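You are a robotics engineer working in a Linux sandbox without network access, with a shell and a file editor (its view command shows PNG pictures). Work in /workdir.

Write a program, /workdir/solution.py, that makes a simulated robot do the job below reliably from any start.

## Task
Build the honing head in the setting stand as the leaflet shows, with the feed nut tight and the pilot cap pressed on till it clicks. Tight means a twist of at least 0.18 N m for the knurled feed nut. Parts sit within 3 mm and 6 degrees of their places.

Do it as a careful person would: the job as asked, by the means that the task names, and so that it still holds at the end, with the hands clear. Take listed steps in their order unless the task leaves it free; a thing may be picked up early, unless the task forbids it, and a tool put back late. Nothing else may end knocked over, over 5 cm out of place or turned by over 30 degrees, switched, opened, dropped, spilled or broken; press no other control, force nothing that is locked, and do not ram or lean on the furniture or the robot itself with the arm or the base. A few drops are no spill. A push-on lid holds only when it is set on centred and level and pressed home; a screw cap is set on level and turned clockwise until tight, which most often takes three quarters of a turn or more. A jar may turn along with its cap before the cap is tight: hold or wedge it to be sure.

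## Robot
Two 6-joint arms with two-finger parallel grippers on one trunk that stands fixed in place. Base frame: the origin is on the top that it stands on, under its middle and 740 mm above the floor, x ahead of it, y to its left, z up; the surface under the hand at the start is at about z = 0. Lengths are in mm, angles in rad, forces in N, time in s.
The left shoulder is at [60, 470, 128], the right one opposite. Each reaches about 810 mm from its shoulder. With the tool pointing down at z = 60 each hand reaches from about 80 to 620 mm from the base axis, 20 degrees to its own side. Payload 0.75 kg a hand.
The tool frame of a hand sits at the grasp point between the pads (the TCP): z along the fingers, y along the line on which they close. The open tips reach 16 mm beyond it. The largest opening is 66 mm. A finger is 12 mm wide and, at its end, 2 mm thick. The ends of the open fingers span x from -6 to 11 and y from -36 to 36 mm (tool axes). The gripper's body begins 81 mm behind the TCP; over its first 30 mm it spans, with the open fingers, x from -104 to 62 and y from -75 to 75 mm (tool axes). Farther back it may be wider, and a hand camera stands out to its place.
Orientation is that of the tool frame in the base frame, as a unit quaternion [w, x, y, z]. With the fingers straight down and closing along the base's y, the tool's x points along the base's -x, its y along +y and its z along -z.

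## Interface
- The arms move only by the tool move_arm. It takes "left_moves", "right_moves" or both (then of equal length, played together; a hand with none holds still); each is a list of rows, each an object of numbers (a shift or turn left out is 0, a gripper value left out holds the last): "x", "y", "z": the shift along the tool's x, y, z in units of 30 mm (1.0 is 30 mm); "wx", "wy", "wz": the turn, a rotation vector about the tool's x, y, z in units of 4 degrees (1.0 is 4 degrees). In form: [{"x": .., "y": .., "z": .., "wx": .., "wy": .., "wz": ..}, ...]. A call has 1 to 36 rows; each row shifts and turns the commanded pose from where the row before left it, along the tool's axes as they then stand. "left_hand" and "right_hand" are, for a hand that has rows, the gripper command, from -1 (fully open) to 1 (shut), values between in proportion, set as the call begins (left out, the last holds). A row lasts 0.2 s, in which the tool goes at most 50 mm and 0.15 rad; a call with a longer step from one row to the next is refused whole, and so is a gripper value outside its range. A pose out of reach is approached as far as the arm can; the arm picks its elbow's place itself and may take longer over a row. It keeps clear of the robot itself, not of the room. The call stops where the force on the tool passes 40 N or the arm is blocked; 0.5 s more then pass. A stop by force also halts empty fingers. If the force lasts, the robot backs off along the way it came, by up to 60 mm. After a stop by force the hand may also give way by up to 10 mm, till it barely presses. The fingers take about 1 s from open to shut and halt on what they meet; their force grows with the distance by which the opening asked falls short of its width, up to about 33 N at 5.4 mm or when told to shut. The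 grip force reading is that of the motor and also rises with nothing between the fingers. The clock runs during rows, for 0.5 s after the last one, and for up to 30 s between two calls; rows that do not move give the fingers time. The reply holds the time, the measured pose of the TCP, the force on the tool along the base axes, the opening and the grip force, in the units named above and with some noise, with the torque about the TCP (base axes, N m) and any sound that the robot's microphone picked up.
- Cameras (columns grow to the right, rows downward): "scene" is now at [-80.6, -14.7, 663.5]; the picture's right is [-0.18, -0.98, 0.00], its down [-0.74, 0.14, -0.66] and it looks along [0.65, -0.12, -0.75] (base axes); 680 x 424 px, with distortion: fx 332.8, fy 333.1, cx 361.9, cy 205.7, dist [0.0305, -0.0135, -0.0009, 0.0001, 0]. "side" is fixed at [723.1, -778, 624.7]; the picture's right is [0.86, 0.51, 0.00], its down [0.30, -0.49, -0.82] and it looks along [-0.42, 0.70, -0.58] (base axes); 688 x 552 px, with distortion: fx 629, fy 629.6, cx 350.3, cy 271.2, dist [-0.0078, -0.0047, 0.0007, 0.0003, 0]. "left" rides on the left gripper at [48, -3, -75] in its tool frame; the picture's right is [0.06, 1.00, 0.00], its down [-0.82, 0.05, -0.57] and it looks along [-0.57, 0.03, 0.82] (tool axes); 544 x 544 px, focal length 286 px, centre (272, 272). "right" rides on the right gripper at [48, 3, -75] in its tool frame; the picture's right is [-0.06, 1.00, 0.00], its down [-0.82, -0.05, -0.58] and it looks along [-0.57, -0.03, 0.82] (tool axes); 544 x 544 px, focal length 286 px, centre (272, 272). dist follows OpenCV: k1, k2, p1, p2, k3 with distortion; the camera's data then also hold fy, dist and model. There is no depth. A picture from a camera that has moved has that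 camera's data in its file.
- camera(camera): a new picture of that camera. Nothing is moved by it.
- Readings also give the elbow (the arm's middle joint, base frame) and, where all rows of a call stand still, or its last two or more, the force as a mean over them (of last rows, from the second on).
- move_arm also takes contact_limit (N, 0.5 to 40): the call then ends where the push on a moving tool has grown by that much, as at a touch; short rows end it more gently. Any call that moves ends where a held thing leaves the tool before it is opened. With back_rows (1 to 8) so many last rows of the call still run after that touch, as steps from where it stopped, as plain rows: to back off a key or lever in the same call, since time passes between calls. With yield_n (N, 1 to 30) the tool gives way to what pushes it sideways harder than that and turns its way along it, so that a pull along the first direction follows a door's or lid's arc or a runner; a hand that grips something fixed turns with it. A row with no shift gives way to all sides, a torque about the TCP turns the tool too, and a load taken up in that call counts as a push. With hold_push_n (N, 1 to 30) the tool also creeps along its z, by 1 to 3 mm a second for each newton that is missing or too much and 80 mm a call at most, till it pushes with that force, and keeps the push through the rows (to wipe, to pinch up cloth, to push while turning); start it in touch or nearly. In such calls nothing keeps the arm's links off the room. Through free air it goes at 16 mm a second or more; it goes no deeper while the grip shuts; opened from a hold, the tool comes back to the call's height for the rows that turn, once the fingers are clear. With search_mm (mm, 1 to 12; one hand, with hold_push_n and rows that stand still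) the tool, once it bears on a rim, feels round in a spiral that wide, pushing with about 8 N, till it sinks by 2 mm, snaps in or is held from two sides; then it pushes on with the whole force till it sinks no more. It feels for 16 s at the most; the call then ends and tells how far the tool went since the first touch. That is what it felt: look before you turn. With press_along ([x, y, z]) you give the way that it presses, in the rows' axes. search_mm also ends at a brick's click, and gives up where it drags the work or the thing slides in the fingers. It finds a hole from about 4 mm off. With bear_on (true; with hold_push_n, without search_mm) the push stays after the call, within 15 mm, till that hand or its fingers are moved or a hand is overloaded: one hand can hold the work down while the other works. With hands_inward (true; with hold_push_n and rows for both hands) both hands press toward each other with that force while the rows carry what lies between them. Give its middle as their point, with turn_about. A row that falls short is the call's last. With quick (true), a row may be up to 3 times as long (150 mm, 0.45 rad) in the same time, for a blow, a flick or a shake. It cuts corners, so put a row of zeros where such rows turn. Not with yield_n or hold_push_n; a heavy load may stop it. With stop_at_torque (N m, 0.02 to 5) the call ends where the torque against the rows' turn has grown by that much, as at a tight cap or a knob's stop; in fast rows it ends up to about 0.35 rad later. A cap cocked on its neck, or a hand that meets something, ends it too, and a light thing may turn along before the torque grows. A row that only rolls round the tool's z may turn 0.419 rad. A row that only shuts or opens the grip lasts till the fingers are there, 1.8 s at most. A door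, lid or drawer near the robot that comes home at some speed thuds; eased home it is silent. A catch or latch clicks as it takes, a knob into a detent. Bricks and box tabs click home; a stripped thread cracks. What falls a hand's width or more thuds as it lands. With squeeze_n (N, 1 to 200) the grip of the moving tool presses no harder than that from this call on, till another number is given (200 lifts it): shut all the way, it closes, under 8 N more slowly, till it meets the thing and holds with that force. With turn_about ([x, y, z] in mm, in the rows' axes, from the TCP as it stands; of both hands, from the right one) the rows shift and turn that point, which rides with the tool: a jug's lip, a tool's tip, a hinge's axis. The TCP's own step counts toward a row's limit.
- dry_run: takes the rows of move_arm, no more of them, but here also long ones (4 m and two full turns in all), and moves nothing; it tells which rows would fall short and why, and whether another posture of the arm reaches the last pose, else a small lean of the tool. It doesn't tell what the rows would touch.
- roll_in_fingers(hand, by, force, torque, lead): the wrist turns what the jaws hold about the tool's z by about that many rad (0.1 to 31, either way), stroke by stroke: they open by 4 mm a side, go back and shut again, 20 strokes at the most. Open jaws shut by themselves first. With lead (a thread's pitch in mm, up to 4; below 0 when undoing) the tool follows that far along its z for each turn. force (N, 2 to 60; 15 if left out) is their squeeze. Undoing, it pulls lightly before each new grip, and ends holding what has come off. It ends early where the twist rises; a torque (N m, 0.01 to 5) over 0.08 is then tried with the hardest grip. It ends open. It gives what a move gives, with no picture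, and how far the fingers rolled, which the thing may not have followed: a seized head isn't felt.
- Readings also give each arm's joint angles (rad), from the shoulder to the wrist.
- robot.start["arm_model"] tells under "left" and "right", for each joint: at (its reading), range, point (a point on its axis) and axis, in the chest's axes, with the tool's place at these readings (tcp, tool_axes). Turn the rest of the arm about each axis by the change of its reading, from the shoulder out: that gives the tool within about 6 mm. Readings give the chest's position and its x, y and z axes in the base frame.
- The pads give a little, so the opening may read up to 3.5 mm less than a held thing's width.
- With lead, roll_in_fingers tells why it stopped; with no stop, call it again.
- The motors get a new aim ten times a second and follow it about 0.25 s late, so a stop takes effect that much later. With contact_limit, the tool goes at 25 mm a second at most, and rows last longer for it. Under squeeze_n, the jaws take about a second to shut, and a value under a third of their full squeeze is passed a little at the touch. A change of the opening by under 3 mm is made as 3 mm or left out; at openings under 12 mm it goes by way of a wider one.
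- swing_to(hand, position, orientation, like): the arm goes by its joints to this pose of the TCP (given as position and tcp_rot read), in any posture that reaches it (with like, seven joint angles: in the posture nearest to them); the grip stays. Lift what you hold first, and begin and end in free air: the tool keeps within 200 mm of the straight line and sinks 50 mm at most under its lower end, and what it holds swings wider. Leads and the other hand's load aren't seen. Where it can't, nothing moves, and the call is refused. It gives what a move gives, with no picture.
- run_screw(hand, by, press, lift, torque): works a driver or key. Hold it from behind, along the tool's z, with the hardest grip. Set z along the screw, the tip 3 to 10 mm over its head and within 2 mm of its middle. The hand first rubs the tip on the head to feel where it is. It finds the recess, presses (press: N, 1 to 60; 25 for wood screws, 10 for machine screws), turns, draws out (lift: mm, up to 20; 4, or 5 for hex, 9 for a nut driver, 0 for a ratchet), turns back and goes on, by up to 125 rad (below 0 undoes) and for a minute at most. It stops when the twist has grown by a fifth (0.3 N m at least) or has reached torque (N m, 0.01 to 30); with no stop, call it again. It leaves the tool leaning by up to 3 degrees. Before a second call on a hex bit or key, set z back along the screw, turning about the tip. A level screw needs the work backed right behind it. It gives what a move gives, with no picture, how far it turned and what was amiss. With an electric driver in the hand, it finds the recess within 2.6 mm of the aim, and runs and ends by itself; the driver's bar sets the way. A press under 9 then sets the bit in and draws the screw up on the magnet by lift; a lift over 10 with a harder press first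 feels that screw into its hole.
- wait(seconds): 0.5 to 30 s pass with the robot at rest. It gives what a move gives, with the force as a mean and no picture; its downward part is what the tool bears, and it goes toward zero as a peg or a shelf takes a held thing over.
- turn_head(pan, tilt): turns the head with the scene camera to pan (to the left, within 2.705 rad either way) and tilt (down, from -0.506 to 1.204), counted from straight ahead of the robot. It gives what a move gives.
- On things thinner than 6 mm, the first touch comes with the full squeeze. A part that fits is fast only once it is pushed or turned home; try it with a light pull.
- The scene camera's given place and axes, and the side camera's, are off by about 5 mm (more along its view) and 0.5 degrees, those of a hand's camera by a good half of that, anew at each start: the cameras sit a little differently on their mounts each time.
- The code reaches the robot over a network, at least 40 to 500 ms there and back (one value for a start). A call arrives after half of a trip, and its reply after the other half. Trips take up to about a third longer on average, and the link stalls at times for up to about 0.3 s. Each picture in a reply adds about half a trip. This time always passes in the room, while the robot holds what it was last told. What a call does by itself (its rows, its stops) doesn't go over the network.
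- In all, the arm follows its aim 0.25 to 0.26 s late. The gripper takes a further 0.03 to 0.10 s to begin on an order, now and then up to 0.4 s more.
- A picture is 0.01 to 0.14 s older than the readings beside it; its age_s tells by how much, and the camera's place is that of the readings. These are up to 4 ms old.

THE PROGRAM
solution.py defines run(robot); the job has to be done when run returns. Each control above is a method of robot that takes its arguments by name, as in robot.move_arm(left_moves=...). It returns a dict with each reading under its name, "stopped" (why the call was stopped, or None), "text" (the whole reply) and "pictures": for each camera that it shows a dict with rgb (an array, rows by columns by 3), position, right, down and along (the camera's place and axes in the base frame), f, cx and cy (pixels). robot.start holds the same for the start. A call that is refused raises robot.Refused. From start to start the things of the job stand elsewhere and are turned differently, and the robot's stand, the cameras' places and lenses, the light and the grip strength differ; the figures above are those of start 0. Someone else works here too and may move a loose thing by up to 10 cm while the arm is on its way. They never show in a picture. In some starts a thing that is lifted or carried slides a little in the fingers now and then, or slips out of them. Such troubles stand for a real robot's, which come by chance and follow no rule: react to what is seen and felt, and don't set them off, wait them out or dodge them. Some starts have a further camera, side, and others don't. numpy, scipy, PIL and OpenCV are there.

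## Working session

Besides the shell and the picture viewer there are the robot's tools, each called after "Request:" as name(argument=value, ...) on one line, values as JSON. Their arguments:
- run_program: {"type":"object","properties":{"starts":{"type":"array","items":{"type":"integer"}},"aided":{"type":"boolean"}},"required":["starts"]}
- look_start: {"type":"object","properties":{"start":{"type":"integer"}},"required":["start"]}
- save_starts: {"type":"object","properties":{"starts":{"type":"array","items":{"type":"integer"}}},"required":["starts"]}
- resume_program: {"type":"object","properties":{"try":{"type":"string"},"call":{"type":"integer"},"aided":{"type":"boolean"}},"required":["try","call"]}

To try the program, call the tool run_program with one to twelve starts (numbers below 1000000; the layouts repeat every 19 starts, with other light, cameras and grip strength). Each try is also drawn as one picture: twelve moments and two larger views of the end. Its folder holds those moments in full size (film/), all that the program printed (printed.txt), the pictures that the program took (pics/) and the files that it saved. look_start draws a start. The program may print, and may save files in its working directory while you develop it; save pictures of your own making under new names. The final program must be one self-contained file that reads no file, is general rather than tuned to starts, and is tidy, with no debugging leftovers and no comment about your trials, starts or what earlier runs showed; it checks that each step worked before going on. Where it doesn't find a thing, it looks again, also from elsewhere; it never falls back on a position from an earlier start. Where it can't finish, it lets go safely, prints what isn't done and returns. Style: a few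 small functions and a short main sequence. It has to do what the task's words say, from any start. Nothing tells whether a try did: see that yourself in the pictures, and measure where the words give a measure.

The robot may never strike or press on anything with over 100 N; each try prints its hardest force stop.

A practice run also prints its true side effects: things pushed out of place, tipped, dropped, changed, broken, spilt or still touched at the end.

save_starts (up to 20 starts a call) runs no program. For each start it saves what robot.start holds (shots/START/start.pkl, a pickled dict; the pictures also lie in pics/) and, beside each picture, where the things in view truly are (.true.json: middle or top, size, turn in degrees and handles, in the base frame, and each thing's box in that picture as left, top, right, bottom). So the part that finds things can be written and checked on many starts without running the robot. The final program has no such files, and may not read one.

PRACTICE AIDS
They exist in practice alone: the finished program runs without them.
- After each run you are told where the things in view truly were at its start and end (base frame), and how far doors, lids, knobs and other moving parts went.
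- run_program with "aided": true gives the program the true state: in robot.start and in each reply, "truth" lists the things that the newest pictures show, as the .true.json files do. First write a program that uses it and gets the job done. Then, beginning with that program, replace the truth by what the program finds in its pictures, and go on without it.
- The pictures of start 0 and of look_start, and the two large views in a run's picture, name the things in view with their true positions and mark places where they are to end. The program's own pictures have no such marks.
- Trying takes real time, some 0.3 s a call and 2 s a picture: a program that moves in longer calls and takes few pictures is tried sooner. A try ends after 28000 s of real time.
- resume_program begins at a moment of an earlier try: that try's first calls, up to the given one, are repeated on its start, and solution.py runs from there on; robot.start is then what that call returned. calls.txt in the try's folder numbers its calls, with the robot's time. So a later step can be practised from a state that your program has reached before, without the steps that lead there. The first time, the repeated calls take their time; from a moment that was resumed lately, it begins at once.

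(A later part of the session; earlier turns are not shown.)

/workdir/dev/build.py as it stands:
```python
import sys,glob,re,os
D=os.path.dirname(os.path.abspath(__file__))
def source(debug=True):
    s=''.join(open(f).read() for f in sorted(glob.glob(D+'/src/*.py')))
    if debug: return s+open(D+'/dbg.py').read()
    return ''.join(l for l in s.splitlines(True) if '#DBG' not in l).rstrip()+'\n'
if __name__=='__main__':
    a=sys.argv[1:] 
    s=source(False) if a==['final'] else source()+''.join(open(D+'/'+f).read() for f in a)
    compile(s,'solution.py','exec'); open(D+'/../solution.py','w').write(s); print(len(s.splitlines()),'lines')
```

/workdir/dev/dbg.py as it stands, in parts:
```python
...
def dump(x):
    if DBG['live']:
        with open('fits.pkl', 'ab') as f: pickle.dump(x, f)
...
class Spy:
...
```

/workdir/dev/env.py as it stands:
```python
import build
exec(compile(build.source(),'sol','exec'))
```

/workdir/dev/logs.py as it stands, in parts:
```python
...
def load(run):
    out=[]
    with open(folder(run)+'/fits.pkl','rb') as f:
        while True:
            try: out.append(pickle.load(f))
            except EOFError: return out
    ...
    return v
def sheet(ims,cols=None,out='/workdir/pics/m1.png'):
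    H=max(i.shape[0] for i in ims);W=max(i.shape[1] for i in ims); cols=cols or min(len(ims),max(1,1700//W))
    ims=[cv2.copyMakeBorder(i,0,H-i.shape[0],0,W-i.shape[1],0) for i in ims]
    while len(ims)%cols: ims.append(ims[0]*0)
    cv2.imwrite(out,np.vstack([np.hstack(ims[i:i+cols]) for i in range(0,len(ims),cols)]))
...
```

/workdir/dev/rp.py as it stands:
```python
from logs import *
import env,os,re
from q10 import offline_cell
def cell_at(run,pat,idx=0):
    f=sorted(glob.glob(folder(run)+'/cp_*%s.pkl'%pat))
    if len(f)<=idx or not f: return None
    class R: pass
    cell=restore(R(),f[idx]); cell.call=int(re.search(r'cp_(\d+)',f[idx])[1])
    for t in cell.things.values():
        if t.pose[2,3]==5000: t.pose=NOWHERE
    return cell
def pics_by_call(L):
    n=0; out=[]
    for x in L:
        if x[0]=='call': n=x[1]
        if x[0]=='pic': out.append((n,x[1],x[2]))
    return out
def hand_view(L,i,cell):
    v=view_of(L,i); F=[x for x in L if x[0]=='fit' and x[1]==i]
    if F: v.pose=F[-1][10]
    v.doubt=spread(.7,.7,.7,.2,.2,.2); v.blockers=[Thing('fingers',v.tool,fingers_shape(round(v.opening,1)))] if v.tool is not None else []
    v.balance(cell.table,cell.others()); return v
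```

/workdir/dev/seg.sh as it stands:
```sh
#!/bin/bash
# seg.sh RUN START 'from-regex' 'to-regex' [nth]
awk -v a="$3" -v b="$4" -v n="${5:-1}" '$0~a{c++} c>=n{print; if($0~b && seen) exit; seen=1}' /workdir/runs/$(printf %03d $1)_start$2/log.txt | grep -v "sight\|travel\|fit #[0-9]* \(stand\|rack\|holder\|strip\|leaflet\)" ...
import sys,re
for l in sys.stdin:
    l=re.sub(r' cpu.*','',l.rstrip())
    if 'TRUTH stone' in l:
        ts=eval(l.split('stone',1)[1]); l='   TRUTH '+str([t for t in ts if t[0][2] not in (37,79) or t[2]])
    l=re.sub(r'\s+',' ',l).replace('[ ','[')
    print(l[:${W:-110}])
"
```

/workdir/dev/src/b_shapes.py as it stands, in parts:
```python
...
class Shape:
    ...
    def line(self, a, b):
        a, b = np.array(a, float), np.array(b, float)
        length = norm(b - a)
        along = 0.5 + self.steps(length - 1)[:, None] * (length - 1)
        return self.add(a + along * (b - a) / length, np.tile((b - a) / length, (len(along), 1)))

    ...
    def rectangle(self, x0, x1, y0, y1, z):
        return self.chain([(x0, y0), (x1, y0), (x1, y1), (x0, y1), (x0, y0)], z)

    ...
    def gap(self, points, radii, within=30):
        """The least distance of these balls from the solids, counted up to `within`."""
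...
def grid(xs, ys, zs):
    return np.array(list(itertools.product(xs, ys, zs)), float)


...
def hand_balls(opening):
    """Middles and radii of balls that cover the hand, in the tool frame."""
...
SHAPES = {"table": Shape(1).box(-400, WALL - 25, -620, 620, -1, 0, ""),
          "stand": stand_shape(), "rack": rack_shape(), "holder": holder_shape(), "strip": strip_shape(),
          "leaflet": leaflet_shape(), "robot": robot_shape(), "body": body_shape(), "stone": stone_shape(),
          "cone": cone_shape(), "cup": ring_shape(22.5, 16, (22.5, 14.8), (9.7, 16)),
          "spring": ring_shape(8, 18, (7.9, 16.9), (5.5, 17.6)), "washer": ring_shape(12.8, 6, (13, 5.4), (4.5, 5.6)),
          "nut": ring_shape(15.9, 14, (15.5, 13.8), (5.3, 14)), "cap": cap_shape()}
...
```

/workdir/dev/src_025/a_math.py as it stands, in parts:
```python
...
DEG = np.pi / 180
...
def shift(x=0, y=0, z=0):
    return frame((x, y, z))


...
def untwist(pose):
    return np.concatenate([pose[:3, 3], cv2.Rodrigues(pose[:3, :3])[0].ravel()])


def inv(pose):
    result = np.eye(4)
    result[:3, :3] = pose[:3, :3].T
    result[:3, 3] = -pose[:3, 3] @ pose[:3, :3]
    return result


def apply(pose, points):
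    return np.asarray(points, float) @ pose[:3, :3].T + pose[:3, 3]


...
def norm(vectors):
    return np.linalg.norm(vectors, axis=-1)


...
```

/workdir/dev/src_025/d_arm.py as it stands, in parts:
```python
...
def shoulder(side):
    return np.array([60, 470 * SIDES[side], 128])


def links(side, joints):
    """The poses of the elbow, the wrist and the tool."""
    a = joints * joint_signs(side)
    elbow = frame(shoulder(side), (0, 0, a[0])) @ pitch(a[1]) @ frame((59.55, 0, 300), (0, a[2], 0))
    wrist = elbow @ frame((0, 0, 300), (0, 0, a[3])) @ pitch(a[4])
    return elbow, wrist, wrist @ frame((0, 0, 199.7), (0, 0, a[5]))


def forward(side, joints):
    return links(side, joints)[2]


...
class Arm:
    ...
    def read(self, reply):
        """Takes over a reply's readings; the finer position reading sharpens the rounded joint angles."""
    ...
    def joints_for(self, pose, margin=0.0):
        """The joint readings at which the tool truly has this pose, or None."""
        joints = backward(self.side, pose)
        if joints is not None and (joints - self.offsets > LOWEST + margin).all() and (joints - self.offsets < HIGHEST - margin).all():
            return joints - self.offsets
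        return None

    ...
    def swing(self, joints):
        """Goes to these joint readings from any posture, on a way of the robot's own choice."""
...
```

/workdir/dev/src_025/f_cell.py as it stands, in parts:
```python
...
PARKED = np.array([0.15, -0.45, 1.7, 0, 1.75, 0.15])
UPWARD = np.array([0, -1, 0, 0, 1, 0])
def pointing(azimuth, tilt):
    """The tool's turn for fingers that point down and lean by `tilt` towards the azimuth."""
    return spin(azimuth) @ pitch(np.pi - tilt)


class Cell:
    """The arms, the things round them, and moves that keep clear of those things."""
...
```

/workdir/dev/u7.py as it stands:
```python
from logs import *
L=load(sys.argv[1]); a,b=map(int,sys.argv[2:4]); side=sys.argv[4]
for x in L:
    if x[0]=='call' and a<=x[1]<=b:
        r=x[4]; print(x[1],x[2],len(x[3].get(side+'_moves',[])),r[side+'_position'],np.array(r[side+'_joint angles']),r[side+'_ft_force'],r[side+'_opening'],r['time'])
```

```bash
cd /workdir/dev; W=330 ./seg.sh 25 118 '^grasp cone' 'TROUBLE' 1 | grep -v "^ fit\|^ stance"; grep "out of reach" ../runs/025_start118/log.txt | cut -c1-400; grep -n "^grasp cone" -A4 ../runs/025_start118/log.txt | grep "grasp\|travel right"; python3 u7.py 25_118 200 206 right
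```

```text
grasp cone right 3.36 [-0.13 -0.22 -0.97] 16.80 to body
 grip 30.80 30.90 0.10
 confirm 0.65 0.61
 TRUTH cone [([49.0, -351.0, 25.0], -1.0, 0)]
 >> 205 move_arm right hand out of reach, approached as far as the arm can: row 2 (row 2: the arm would meet the robot's body; short by 5.0 mm and 0.0 rad)
== TROUBLE the right arm did not get where it was sent | call 206 t 382.60
   >> 205 move_arm right hand out of reach, approached as far as the arm can: row 2 (row 2: the arm would meet the robot's body; short by 5.0 mm and 0.0 rad)
   >> 220 move_arm right hand out of reach, approached as far as the arm can: row 1 (row 1: the arm would meet the robot's body; short by 12.0 mm and 0.017 rad)
   >> 236 move_arm right hand out of reach, approached as far as the arm can: row 1 (row 1: the arm would meet the robot's body; short by 3.0 mm and 0.0 rad)
   >> 252 move_arm right hand out of reach, approached as far as the arm can: row 2 (row 2: the arm would meet the robot's body; short by 5.0 mm and 0.0 rad)
558:grasp cone right 3.36 [-0.13 -0.22 -0.97] 16.80 to body
560-   travel right 7 [ 1.44 -0.49  2.52  0.13  1.36  0.45]
582:grasp cone right 3.47 [ 0.43 -0.25 -0.87] 16.80 to body
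584-   travel right 11 [ 2.16 -0.28  2.45 -0.19  1.45 -0.29]
605:grasp cone right 3.79 [-0.13 -0.48 -0.87] 16.80 to body
607-   travel right 6 [ 1.48 -0.2   2.38  0.12  1.48  0.22]
631:grasp cone right 3.56 [ 0.25 -0.43 -0.87] 16.80 to body
633-   travel right 8 [ 1.89 -0.2   2.38 -0.07  1.48 -0.09]
656:grasp cone right 3.90 [ 0.   -0.26 -0.97] 16.80 to body
658-   travel right 5 [ 1.63 -0.46  2.5   0.04  1.37  0.13]
200 move_arm 7 [46.7, -367.2, 228.8] [ 1.66 -0.88  0.    2.24  0.02  1.77  0.17] [1.3, 0.7, -1.2] 66.0 373.1
202 move_arm 2 [46.8, -368.2, 229.0] [ 1.66 -0.88  0.    2.24  0.02  1.77  0.17] [-0.5, -1.1, -1.5] 30.9 377.6
203 move_arm 7 [51.6, -334.5, 96.9] [ 1.45 -0.49  0.    2.52  0.13  1.36  0.44] [-0.6, 1.9, 3.0] 30.9 379.9
205 move_arm 2 [50.1, -338.5, 81.1] [ 1.45 -0.48  0.    2.56  0.13  1.29  0.45] [2.2, 0.5, 1.8] 30.9 381.6
206 swing_to 0 [50.1, -338.6, 81.1] [ 1.45 -0.48  0.    2.57  0.13  1.29  0.45] [0.1, 1.4, -1.1] 30.9 382.6
```

```bash
cd /workdir/dev; cat > t4.py <<'E'
from rp import *
import glob
def parts(side,j,opening):
    elbow,wrist,tool=links(side,j); pts,rad=hand_balls(round(opening)); P=apply(tool,pts)
    n=len(pts)-66-8-40-4
    groups={'fing':slice(0,n),'bar':slice(n,n+66),'cam':slice(n+66,n+74),'motor':slice(n+74,n+114),'wrist':slice(n+114,None)}
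    sh=shoulder(side)
    return {k:(round(SHAPES['robot'].gap(P[s],rad[s],80)), ) for k,s in groups.items()}, round(norm((wrist[:3,3]-sh)[:2])), round(wrist[2,3]), (tool[:3,3]-sh*(1,1,0)).round(), tool[:3,2], tool[:3,0]
for d in sorted(glob.glob('/workdir/runs/02[2345]_start*')):
    run='%d_%s'%(int(d.split('/')[-1][:3]),d.split('start')[-1])
    if 'would meet' not in open(d+'/log.txt').read(): continue
    for x in load(run):
        if x[0]=='call' and 'would meet' in x[4]['text']:
            side='left' if 'left_moves' in x[3] else 'right'; j=np.delete(x[4][side+'_joint angles'],2)
            print(run,x[1],side,j,*parts(side,j,x[4][side+'_opening']))
E
OMP_NUM_THREADS=1 python3 t4.py | cut -c1-260
```

```text
22_4 192 right [ 1.72 -0.4   2.6  -0.01  1.2  -0.01] {'fing': (30,), 'bar': (42,), 'cam': (7,), 'motor': (80,), 'wrist': (38,)} 180 250 [-18. 126.  57.] [ 0.05 -0.26 -0.96] [ 0.16 -0.95  0.26]
22_4 305 right [1.71 0.26 1.76 0.01 1.36 1.59] {'fing': (27,), 'bar': (-10,), 'cam': (43,), 'motor': (26,), 'wrist': (-6,)} 404 272 [-51. 353.  78.] [ 0.02 -0.24 -0.97] [-0.99 -0.11  0.  ]
22_4 307 right [1.71 0.26 1.76 0.01 1.36 1.6 ] {'fing': (26,), 'bar': (-11,), 'cam': (42,), 'motor': (25,), 'wrist': (-6,)} 405 271 [-51. 354.  77.] [ 0.02 -0.24 -0.97] [-0.99 -0.11  0.  ]
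22_4 308 right [1.71 0.26 1.76 0.01 1.36 1.6 ] {'fing': (26,), 'bar': (-11,), 'cam': (42,), 'motor': (25,), 'wrist': (-6,)} 405 271 [-51. 354.  77.] [ 0.02 -0.24 -0.97] [-0.99 -0.11  0.  ]
22_4 309 right [1.71 0.26 1.76 0.01 1.36 1.6 ] {'fing': (26,), 'bar': (-11,), 'cam': (42,), 'motor': (25,), 'wrist': (-6,)} 405 271 [-51. 354.  77.] [ 0.03 -0.24 -0.97] [-0.99 -0.11 -0.  ]
22_4 310 right [1.71 0.26 1.76 0.02 1.34 1.61] {'fing': (23,), 'bar': (-13,), 'cam': (41,), 'motor': (24,), 'wrist': (-6,)} 405 272 [-55. 358.  77.] [ 0.01 -0.22 -0.98] [-0.99 -0.1   0.01]
22_4 332 right [ 2.15  0.18  2.58  1.53  1.57 -0.34] {'fing': (27,), 'bar': (10,), 'cam': (65,), 'motor': (63,), 'wrist': (38,)} 223 135 [-286.   71.  132.] [-0.82 -0.58 -0.02] [ 0.37 -0.55  0.75]
25_118 205 right [ 1.45 -0.48  2.56  0.13  1.29  0.45] {'fing': (28,), 'bar': (18,), 'cam': (14,), 'motor': (80,), 'wrist': (36,)} 176 274 [-10. 132.  81.] [-0.15 -0.22 -0.96] [-0.56 -0.79  0.27]
25_118 220 right [ 2.15 -0.28  2.44 -0.19  1.45 -0.29] {'fing': (41,), 'bar': (49,), 'cam': (36,), 'motor': (80,), 'wrist': (69,)} 223 265 [-42. 133.  90.] [ 0.4  -0.27 -0.87] [ 0.7  -0.52  0.48]
25_118 236 right [ 1.49 -0.17  2.48  0.12  1.35  0.22] {'fing': (32,), 'bar': (57,), 'cam': (35,), 'motor': (80,), 'wrist': (71,)} 229 231 [-14. 132.  59.] [-0.16 -0.48 -0.86] [-0.3  -0.81  0.51]
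25_118 252 right [ 1.87 -0.18  2.46 -0.08  1.37 -0.09] {'fing': (38,), 'bar': (65,), 'cam': (36,), 'motor': (80,), 'wrist': (73,)} 231 239 [-25. 133.  65.] [ 0.22 -0.44 -0.87] [ 0.36 -0.79  0.49]
```

```bash
cd /workdir/dev; cat > x_dry.py <<'E'

def run(robot):
    robot = Spy(robot); cell = Cell(robot); out = []
    rng = np.random.default_rng(int(robot.start['right_position'][0] * 10))
    arm = cell.arms[1]
    cell.arms[0].swing(PARKED)
    home = np.array([1.0, 0.1, 1.6, 0, 1.4, 0.0]); arm.swing(home)
    start = forward('right', arm.aim)
    n = 0
    while n < 330:
        centre = np.array([60, -470, 0]) if n % 3 else np.array([0, 0, 0])
        b = rng.uniform(-0.6, 2.2) if n % 3 else rng.uniform(-1.9, 0.6)
        way = np.array([np.cos(b), np.sin(b), 0])
        z = rng.choice([20, 45, 70, 100, 140])
        turn = pointing(rng.uniform(0, 2 * np.pi), rng.choice([0, 12, 25, 40, -15, -30, 55]) * DEG)
        poses = [shift(*(centre + way * r + (0, 0, z))) @ turn for r in (250, 160, 130, 100, 70, 40)]
        js = [arm.joints_for(p, 0.03) for p in poses]
        if any(j is None for j in js[:4]) or np.abs(js[0] - home).max() > 2.4 or abs(js[0][3]) > 1.3 or np.abs(js[3] - js[0]).max() > 1.2: continue
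        via = [forward('right', j) for j in np.linspace(arm.aim, js[0] + 0.2 * UPWARD, 9)[1:]]
        chain = [start] + via + poses
        rows = [untwist(inv(a) @ b) for a, b in zip(chain, chain[1:])]
        rows = [dict(zip(("x", "y", "z", "wx", "wy", "wz"), map(float, np.r_[row[:3] / 30, row[3:] / (4 * DEG)]))) for row in rows]
        try: text = robot.r.dry_run(right_moves=rows)['text']
        except robot.Refused as e: text = 'REFUSED ' + str(e)
        out.append((poses, js, text)); n += 1
    pickle.dump(out, open('dry.pkl', 'wb'))
    print(out[0][2][:300])
E
python3 build.py x_dry.py
```

```text
1944 lines
```

Request:
run_program(starts=[114,118], aided=true)

```text
start 114: the program ran to its end; ended at 21 s after 332 calls; force stops 0; side effects: none; picture: runs/026_start114/film.png
truly, at the start (base frame, mm): head body middle [505.0, 241.0, 78.0], turned 127.0 degrees; honing stone middle [340.0, 215.0, 37.0], turned -180.0 degrees; honing stone middle [340.0, 165.0, 37.0], turned -180.0 degrees; honing stone middle [340.0, 115.0, 37.0], turned -180.0 degrees; honing stone middle [340.0, 65.0, 37.0], turned -180.0 degrees; expander cone middle [523.0, -49.0, 25.0], turned -18.0 degrees; retaining cup middle [201.0, -192.0, 8.0], turned 164.0 degrees; feed spring middle [207.0, -298.0, 9.0], turned 45.0 degrees; thrust washer middle [450.0, -400.0, 21.0], turned -90.0 degrees; knurled feed nut middle [275.0, -502.0, 7.0], turned 81.0 degrees; pilot cap middle [533.0, -90.0, 9.0], turned 147.0 degrees; leaflet middle [688.0, -165.0, 133.0], turned -96.0 degrees
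truly, at the end (base frame, mm): head body middle [505.0, 241.0, 78.0], turned 127.0 degrees; honing stone middle [340.0, 215.0, 37.0], turned -180.0 degrees; honing stone middle [340.0, 165.0, 37.0], turned -180.0 degrees; honing stone middle [340.0, 115.0, 37.0], turned -180.0 degrees; honing stone middle [340.0, 65.0, 37.0], turned -180.0 degrees; expander cone middle [523.0, -49.0, 25.0], turned -18.0 degrees; retaining cup middle [201.0, -192.0, 8.0], turned 164.0 degrees; feed spring middle [207.0, -298.0, 9.0], turned 45.0 degrees; thrust washer middle [450.0, -400.0, 21.0], turned -90.0 degrees; knurled feed nut middle [275.0, -502.0, 7.0], turned 81.0 degrees; pilot cap middle [533.0, -90.0, 9.0], turned 147.0 degrees; leaflet middle [688.0, -165.0, 133.0], turned -96.0 degrees
right hand would fall short: row 13, 14 (row 13: the arm would meet the robot's body; short by 24.0 mm and 0.0 rad; no clear posture reaches the last pose from here)

start 118: the program ran to its end; ended at 96 s after 332 calls; force stops 0; side effects: none; picture: runs/026_start118/film.png
truly, at the start (base frame, mm): head body middle [96.0, -14.0, 78.0], turned -129.0 degrees; honing stone middle [190.0, 265.0, 37.0], turned 180.0 degrees; honing stone middle [190.0, 215.0, 37.0], turned 180.0 degrees; honing stone middle [190.0, 165.0, 37.0], turned 180.0 degrees; honing stone middle [190.0, 115.0, 37.0], turned 180.0 degrees; expander cone middle [49.0, -351.0, 25.0], turned -1.0 degrees; retaining cup middle [292.0, 27.0, 8.0], turned -114.0 degrees; feed spring middle [161.0, -79.0, 9.0], turned 65.0 degrees; thrust washer middle [300.0, -350.0, 21.0], turned -90.0 degrees; knurled feed nut middle [233.0, -373.0, 7.0], turned 135.0 degrees; pilot cap middle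 [154.0, -150.0, 9.0], turned 46.0 degrees; leaflet middle [483.0, -57.0, 133.0], turned -87.0 degrees
truly, at the end (base frame, mm): head body middle [96.0, -14.0, 78.0], turned -129.0 degrees; honing stone middle [190.0, 265.0, 37.0], turned 180.0 degrees; honing stone middle [190.0, 215.0, 37.0], turned 180.0 degrees; honing stone middle [190.0, 165.0, 37.0], turned 180.0 degrees; honing stone middle [190.0, 115.0, 37.0], turned 180.0 degrees; expander cone middle [49.0, -351.0, 25.0], turned -1.0 degrees; retaining cup middle [292.0, 27.0, 8.0], turned -114.0 degrees; feed spring middle [161.0, -79.0, 9.0], turned 65.0 degrees; thrust washer middle [300.0, -350.0, 21.0], turned -90.0 degrees; knurled feed nut middle [233.0, -373.0, 7.0], turned 135.0 degrees; pilot cap middle [154.0, -150.0, 9.0], turned 46.0 degrees; leaflet middle [483.0, -57.0, 133.0], turned -87.0 degrees
every row is in reach
```

```bash
cd /workdir/dev; cat > t5.py <<'E'
from logs import *
import re,collections
D=sum([pickle.load(open(f,'rb')) for f in glob.glob('/workdir/runs/026_start*/dry.pkl')],[])
c=collections.Counter(re.sub(r'[\d.]+','#',t)[:150] for _,_,t in D)
for k,v in c.most_common(8): print(v,k)
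B=[];OK=[]
for poses,js,t in D:
    m=re.search(r"\(row (\d+): the arm would meet the robot's body; short by ([\d.]+) mm",t)
    first_=re.search(r'fall short: row (\d+)',t)
    last=int(first_[1])-9 if first_ else 6
    if last<1: continue
    OK+=[p for p in poses[:last]]
    if m and int(m[1])==int(first_[1]):
        k=last; d=poses[k-1][:3,3]-poses[k][:3,3]
        B.append(shift(*(d/norm(d)*float(m[2])))@poses[k])
print(len(B),len(OK))
pickle.dump((B,OK),open('keepout.pkl','wb'))
def gaps(tool,opening=66):
    pts,rad=hand_balls(round(opening)); P=apply(tool,pts); n=len(pts)-66-8-40-4
    groups={'fing':slice(0,n),'bar':slice(n,n+66),'cam':slice(n+66,n+74),'motor':slice(n+74,n+114),'wrist':slice(n+114,None)}
    return np.array([SHAPES['robot'].gap(P[s],rad[s],99) for s in groups.values()])
for name,sel in (('base',lambda p:p[1,3]<-280),('post',lambda p:p[1,3]>=-280)):
    G=np.array([gaps(p) for p in B if sel(p)]); print(name,len(G),np.percentile(G.min(1),[0,10,50,90,100]),np.bincount(G.argmin(1)))
    for k in range(5):
        g=G[G.argmin(1)==k][:,k]
        if len(g): print('  ',k,len(g),np.percentile(g,[0,10,50,90,100]))
E
OMP_NUM_THREADS=1 python3 t5.py
```

```text
179 right hand would fall short: row #, #, #, # (row #: the arm would meet the robot's body; short by # mm and # rad; no clear posture reaches the last po
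141 right hand would fall short: row #, #, #, #, # (row #: the arm would meet the robot's body; short by # mm and # rad; no clear posture reaches the last
125 right hand would fall short: row #, # (row #: the arm would meet the robot's body; short by # mm and # rad; no clear posture reaches the last pose fro
98 right hand would fall short: row #, #, # (row #: the arm would meet the robot's body; short by # mm and # rad; no clear posture reaches the last pose 
97 right hand would fall short: row # (row #: the arm would meet the robot's body; short by # mm and # rad; no clear posture reaches the last pose from h
18 every row is in reach
1 right hand would fall short: row #, # (row #: the arm can't take that pose from this posture; short by # mm and # rad; no clear posture reaches the la
1 right hand would fall short: row #, #, # (row #: joint # at its end (# is at the shoulder); short by # mm and # rad; no clear posture reaches the last
640 1890
base 438 [-45.95 -31.67   1.38  22.3   42.03] [169 201  52  15   1]
   0 169 [-44.05 -39.3  -19.43  25.16  42.03]
   1 201 [-33.91 -12.11   9.55  21.6   36.32]
   2 52 [-35.47 -23.28  -2.49  13.76  34.09]
   3 15 [-45.95 -29.94 -11.    -3.59   4.83]
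   4 1 [13.53 13.53 13.53 13.53 13.53]
post 202 [-38.71 -25.84 -13.2   -2.5   34.61] [53 68 15 45 21]
   0 53 [-14.25 -11.44  -3.92   2.03   4.29]
   1 68 [-31.76 -20.17 -13.27  -5.63  34.61]
   2 15 [-27.7  -25.   -17.34  -6.6    0.64]
   3 45 [-28.89 -24.43 -17.96  -9.55  -5.26]
   4 21 [-38.71 -35.02 -27.57 -15.11  -3.02]
```

```bash
cd /workdir/dev; cat > t6.py <<'E'
from logs import *
import matplotlib; matplotlib.use('Agg'); import matplotlib.pyplot as plt
B,OK=pickle.load(open('keepout.pkl','rb'))
pts,rad=hand_balls(66); n=len(pts)-66-8-40-4
groups={'fing':slice(0,n),'bar':slice(n,n+66),'cam':slice(n+66,n+74),'motor':slice(n+74,n+114)}
fig,ax=plt.subplots(3,4,figsize=(17,12))
sh=shoulder('right')
for k,(name,s) in enumerate(groups.items()):
    P=np.vstack([apply(p,pts[s]) for p in B if p[1,3]<-280]); R=np.tile(rad[s],len(P)//len(rad[s]))
    r=norm(P[:,:2]-sh[:2])-R
    ax[0,k].plot(r,P[:,2],',',color='k'); ax[0,k].set_xlim(0,160); ax[0,k].set_ylim(0,300); ax[0,k].set_title(name); ax[0,k].grid()
    m=P[:,2]<130
    ax[1,k].scatter(P[m,0]-sh[0],P[m,1]-sh[1],s=.3,c=P[m,2],cmap='jet',vmin=0,vmax=130); ax[1,k].set_xlim(-160,160); ax[1,k].set_ylim(-160,160); ax[1,k].grid()
    P=np.vstack([apply(p,pts[s]) for p in B if p[1,3]>=-280])
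    ax[2,k].scatter(P[:,0],P[:,1],s=.3,c=P[:,2],cmap='jet',vmin=0,vmax=300); ax[2,k].set_xlim(-130,130); ax[2,k].set_ylim(-130,130); ax[2,k].grid()
plt.tight_layout(); plt.savefig('/workdir/pics/m1.png',dpi=90)
E
OMP_NUM_THREADS=1 python3 t6.py
```

```text
Traceback (most recent call last):
  File "/workdir/dev/t6.py", line 2, in <module>
    import matplotlib; matplotlib.use('Agg'); import matplotlib.pyplot as plt
    ^^^^^^^^^^^^^^^^^
ModuleNotFoundError: No module named 'matplotlib'
```

View /workdir/pics/m1.png

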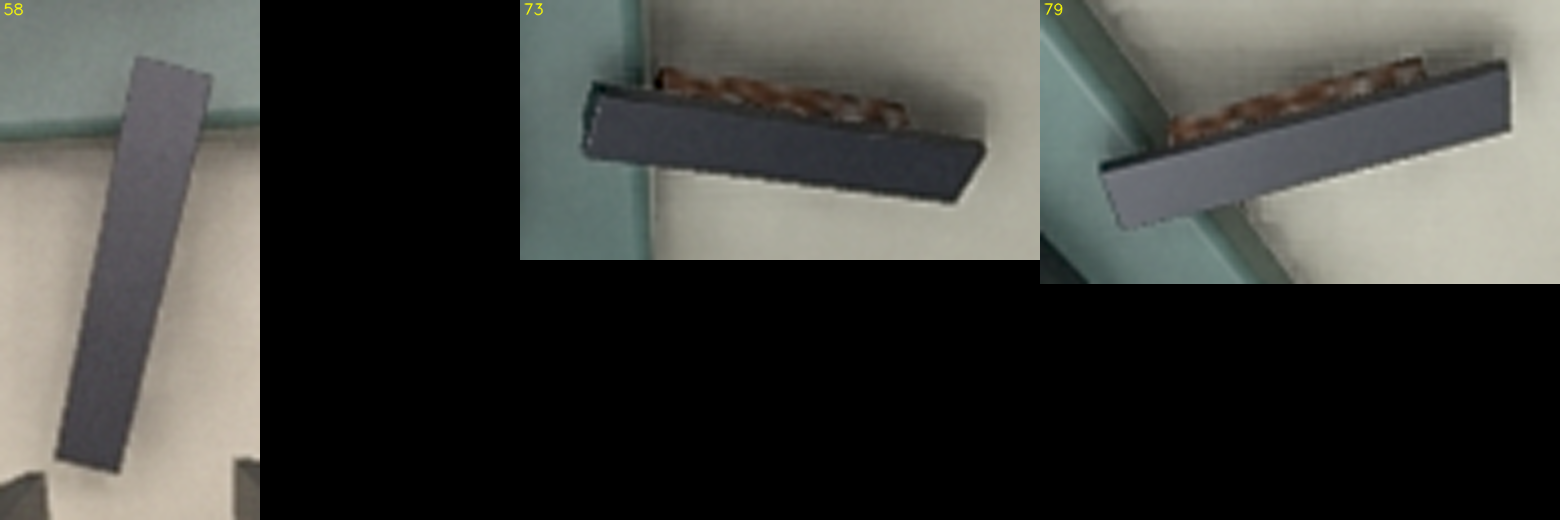

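```bash
cd /workdir/dev; cat > t6.py <<'E'
from logs import *
B,OK=pickle.load(open('keepout.pkl','rb'))
pts,rad=hand_balls(66); n=len(pts)-66-8-40-4
groups={'fing':slice(0,n),'bar':slice(n,n+66),'cam':slice(n+66,n+74),'motor':slice(n+74,n+114)}
def plot(x,y,c,lim,title):
    im=np.full((400,400,3),255,np.uint8); u=((x-lim[0])/(lim[1]-lim[0])*399).astype(int); v=(399-(y-lim[2])/(lim[3]-lim[2])*399).astype(int); m=(u>=0)&(u<400)&(v>=0)&(v<400)
    col=cv2.applyColorMap(np.uint8(np.clip(c,0,1)*255)[:,None],cv2.COLORMAP_JET)[:,0]
    for g in range(-300,301,50):
        a=int((g-lim[0])/(lim[1]-lim[0])*399); b=int(399-(g-lim[2])/(lim[3]-lim[2])*399); cv2.line(im,(a,0),(a,399),(200,200,200)); cv2.line(im,(0,b),(399,b),(200,200,200))
    im[v[m],u[m]]=col[m]; cv2.putText(im,title,(3,14),0,.5,(0,0,0)); cv2.rectangle(im,(0,0),(399,399),0); return im
sh=shoulder('right'); rows=[[],[],[]]
for k,(name,s) in enumerate(groups.items()):
    P=np.vstack([apply(p,pts[s]) for p in B if p[1,3]<-280]); R=np.tile(rad[s],len(P)//len(rad[s]))
    r=norm(P[:,:2]-sh[:2])-R
    rows[0].append(plot(r,P[:,2],0*r,(0,150,0,300),name+' r 0..150, z 0..300'))
    m=P[:,2]<150
    rows[1].append(plot(P[m,0]-sh[0],P[m,1]-sh[1],P[m,2]/150,(-150,150,-150,150),'xy'))
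    P=np.vstack([apply(p,pts[s]) for p in B if p[1,3]>=-280])
    rows[2].append(plot(P[:,0],P[:,1],P[:,2]/300,(-150,150,-150,150),'post'))
sheet(sum(rows,[]),4)
E
OMP_NUM_THREADS=1 python3 t6.py
```

```text
(no output)
```

View /workdir/pics/m1.png

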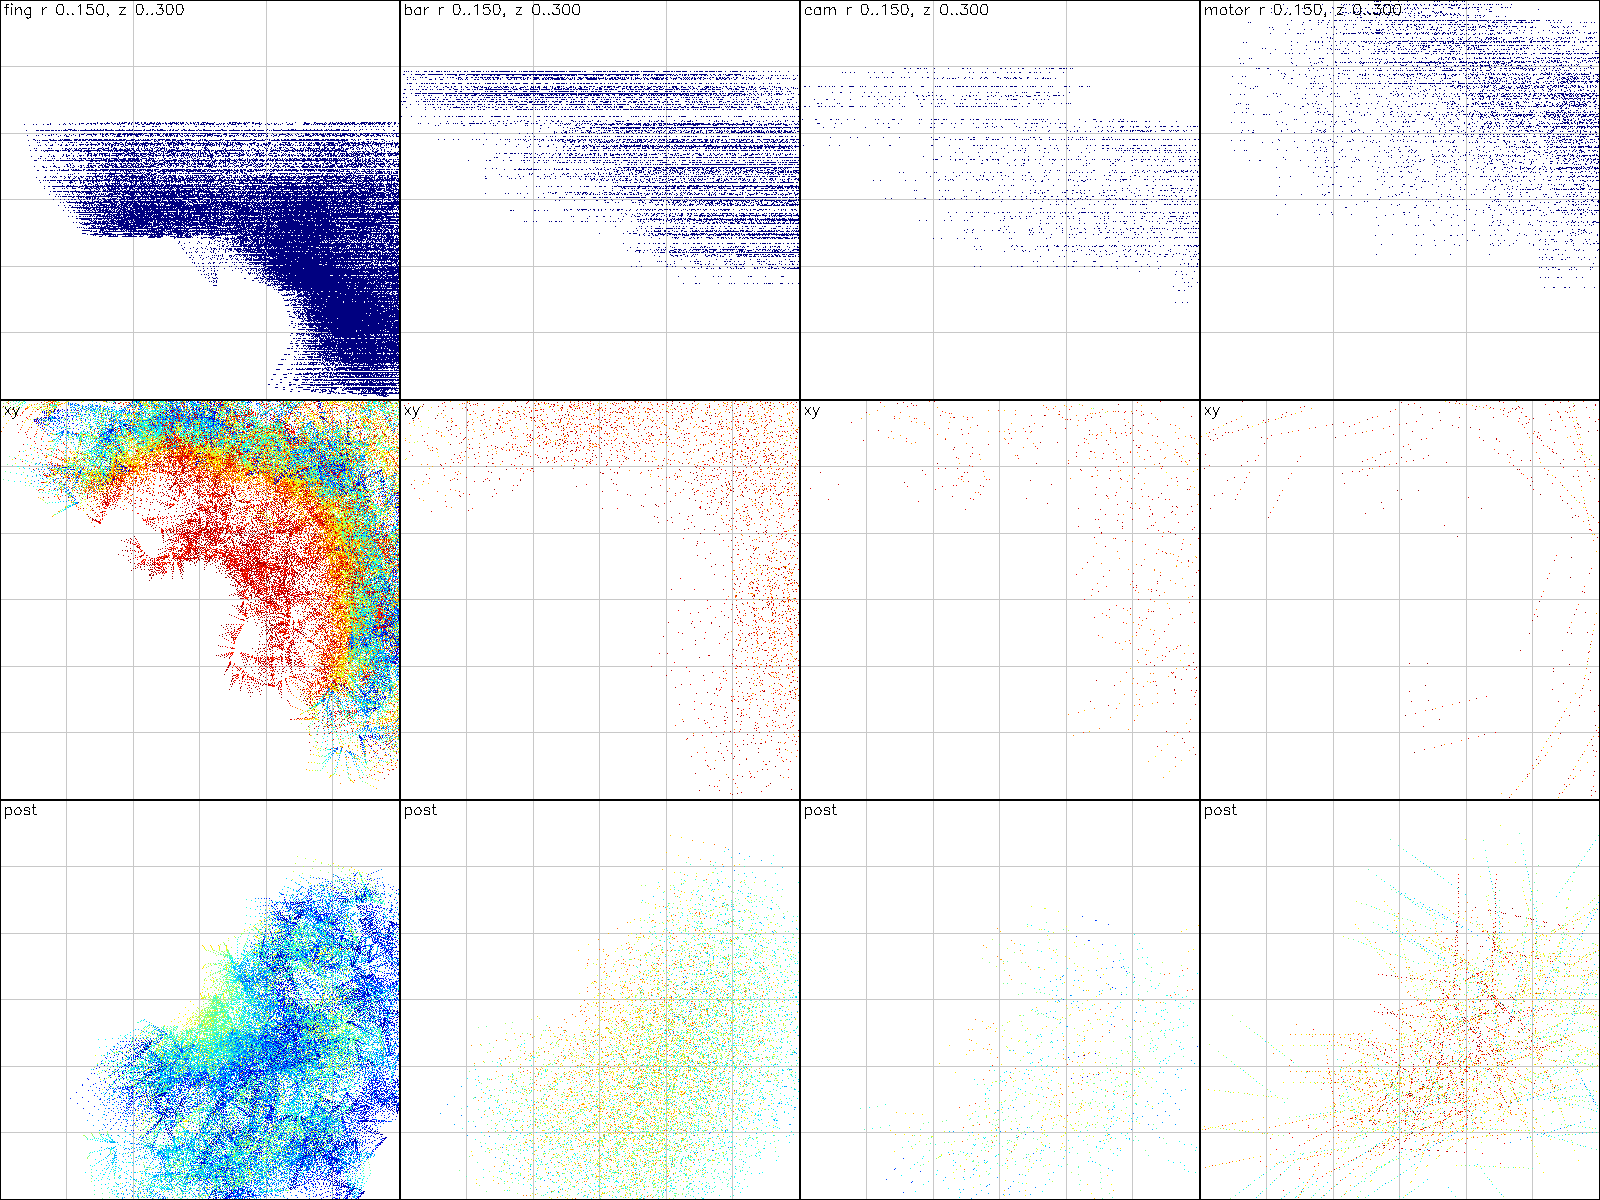

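```bash
cd /workdir/dev; cat > t7.py <<'E'
from logs import *
from scipy.optimize import least_squares
B,OK=pickle.load(open('keepout.pkl','rb'))
B=[p for p in B if p[1,3]<-280 and p[2,3]<110]
pts,rad=hand_balls(66); sh=shoulder('right')*(1,1,0)
P=np.array([apply(p,pts)-sh for p in B])
def boxd(P,c,h):
    q=np.abs(P-c)-h; return norm(np.maximum(q,0))+np.minimum(q.max(-1),0)
def f_box(x): return (boxd(P,np.array([x[0],0,0]),x[1:4])-rad).min(1)-x[4]
def f_cyl(x):
    q=np.stack([norm(P[...,:2]-(x[0],0))-x[1],P[...,2]-x[3]],-1); return (norm(np.maximum(q,0))+np.minimum(q.max(-1),0)-rad).min(1)-x[4]
for f in (f_box,f_cyl):
    r=least_squares(f,[0,90,90,70,20],loss='soft_l1',f_scale=2); print(f.__name__,r.x,np.percentile(r.fun,[0,5,25,50,75,95,100]))
# hand as spheres on the tool's axis
def f_sph(x):
    S=x[4:].reshape(-1,4); Q=np.array([apply(p,S[:,:3])-sh for p in B])
    return (boxd(Q,np.array([x[0],0,0]),x[1:4])-S[:,3]).min(1)
r=least_squares(f_sph,[0,90,90,70, 0,30,0,25, 0,-30,0,25, 0,40,-50,35, 0,-40,-50,35, 45,0,-80,35],loss='soft_l1',f_scale=2); print(r.x[:4],r.x[4:].reshape(-1,4),np.percentile(r.fun,[0,5,25,50,75,95,100]))
T=np.array([p[:3,3]-sh for p in B])
for z in (20,45,70,100):
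    m=np.abs(T[:,2]-z)<2; a=np.arctan2(T[m,1],T[m,0])/DEG; r=norm(T[m,:2])
    print(z,[(int(b),int(r[(a>=b)&(a<b+20)].min()),int(r[(a>=b)&(a<b+20)].max())) for b in range(-30,120,20) if ((a>=b)&(a<b+20)).any()])
E
OMP_NUM_THREADS=1 python3 t7.py
```

```text
f_box [ 18.53 119.32 133.62 113.79 -29.17] [-23.21 -17.12  -3.43  -0.32   3.36   8.4   14.86]
f_cyl [  -0.31  219.6    31.64  186.62 -102.44] [-16.29  -6.93  -2.19   0.11   1.81   4.61  12.46]
[  6.5  141.19 143.74 138.73] [[   1.52   49.74   -4.33  -34.98]
 [  -0.68  -44.24   -2.12  -36.84]
 [   2.21   52.11  -87.42  -17.04]
 [   3.52  -56.74  -42.33  -27.48]
 [  28.92    2.74 -129.61   11.88]] [-28.73 -14.73  -2.52   0.18   1.61   8.76  20.06]
20 [(-30, 130, 186), (-10, 151, 187), (10, 134, 197), (30, 116, 187), (50, 143, 197), (70, 123, 182), (90, 122, 191), (110, 143, 206)]
45 [(-30, 141, 194), (-10, 129, 188), (10, 131, 192), (30, 163, 180), (50, 127, 186), (70, 131, 184), (90, 122, 188), (110, 125, 197)]
70 [(-30, 139, 186), (-10, 124, 167), (10, 123, 174), (30, 131, 165), (50, 120, 172), (70, 120, 168), (90, 134, 170), (110, 139, 168)]
100 [(-30, 134, 173), (-10, 127, 166), (10, 104, 171), (30, 112, 151), (50, 114, 168), (70, 126, 146), (90, 119, 153), (110, 128, 153)]
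```

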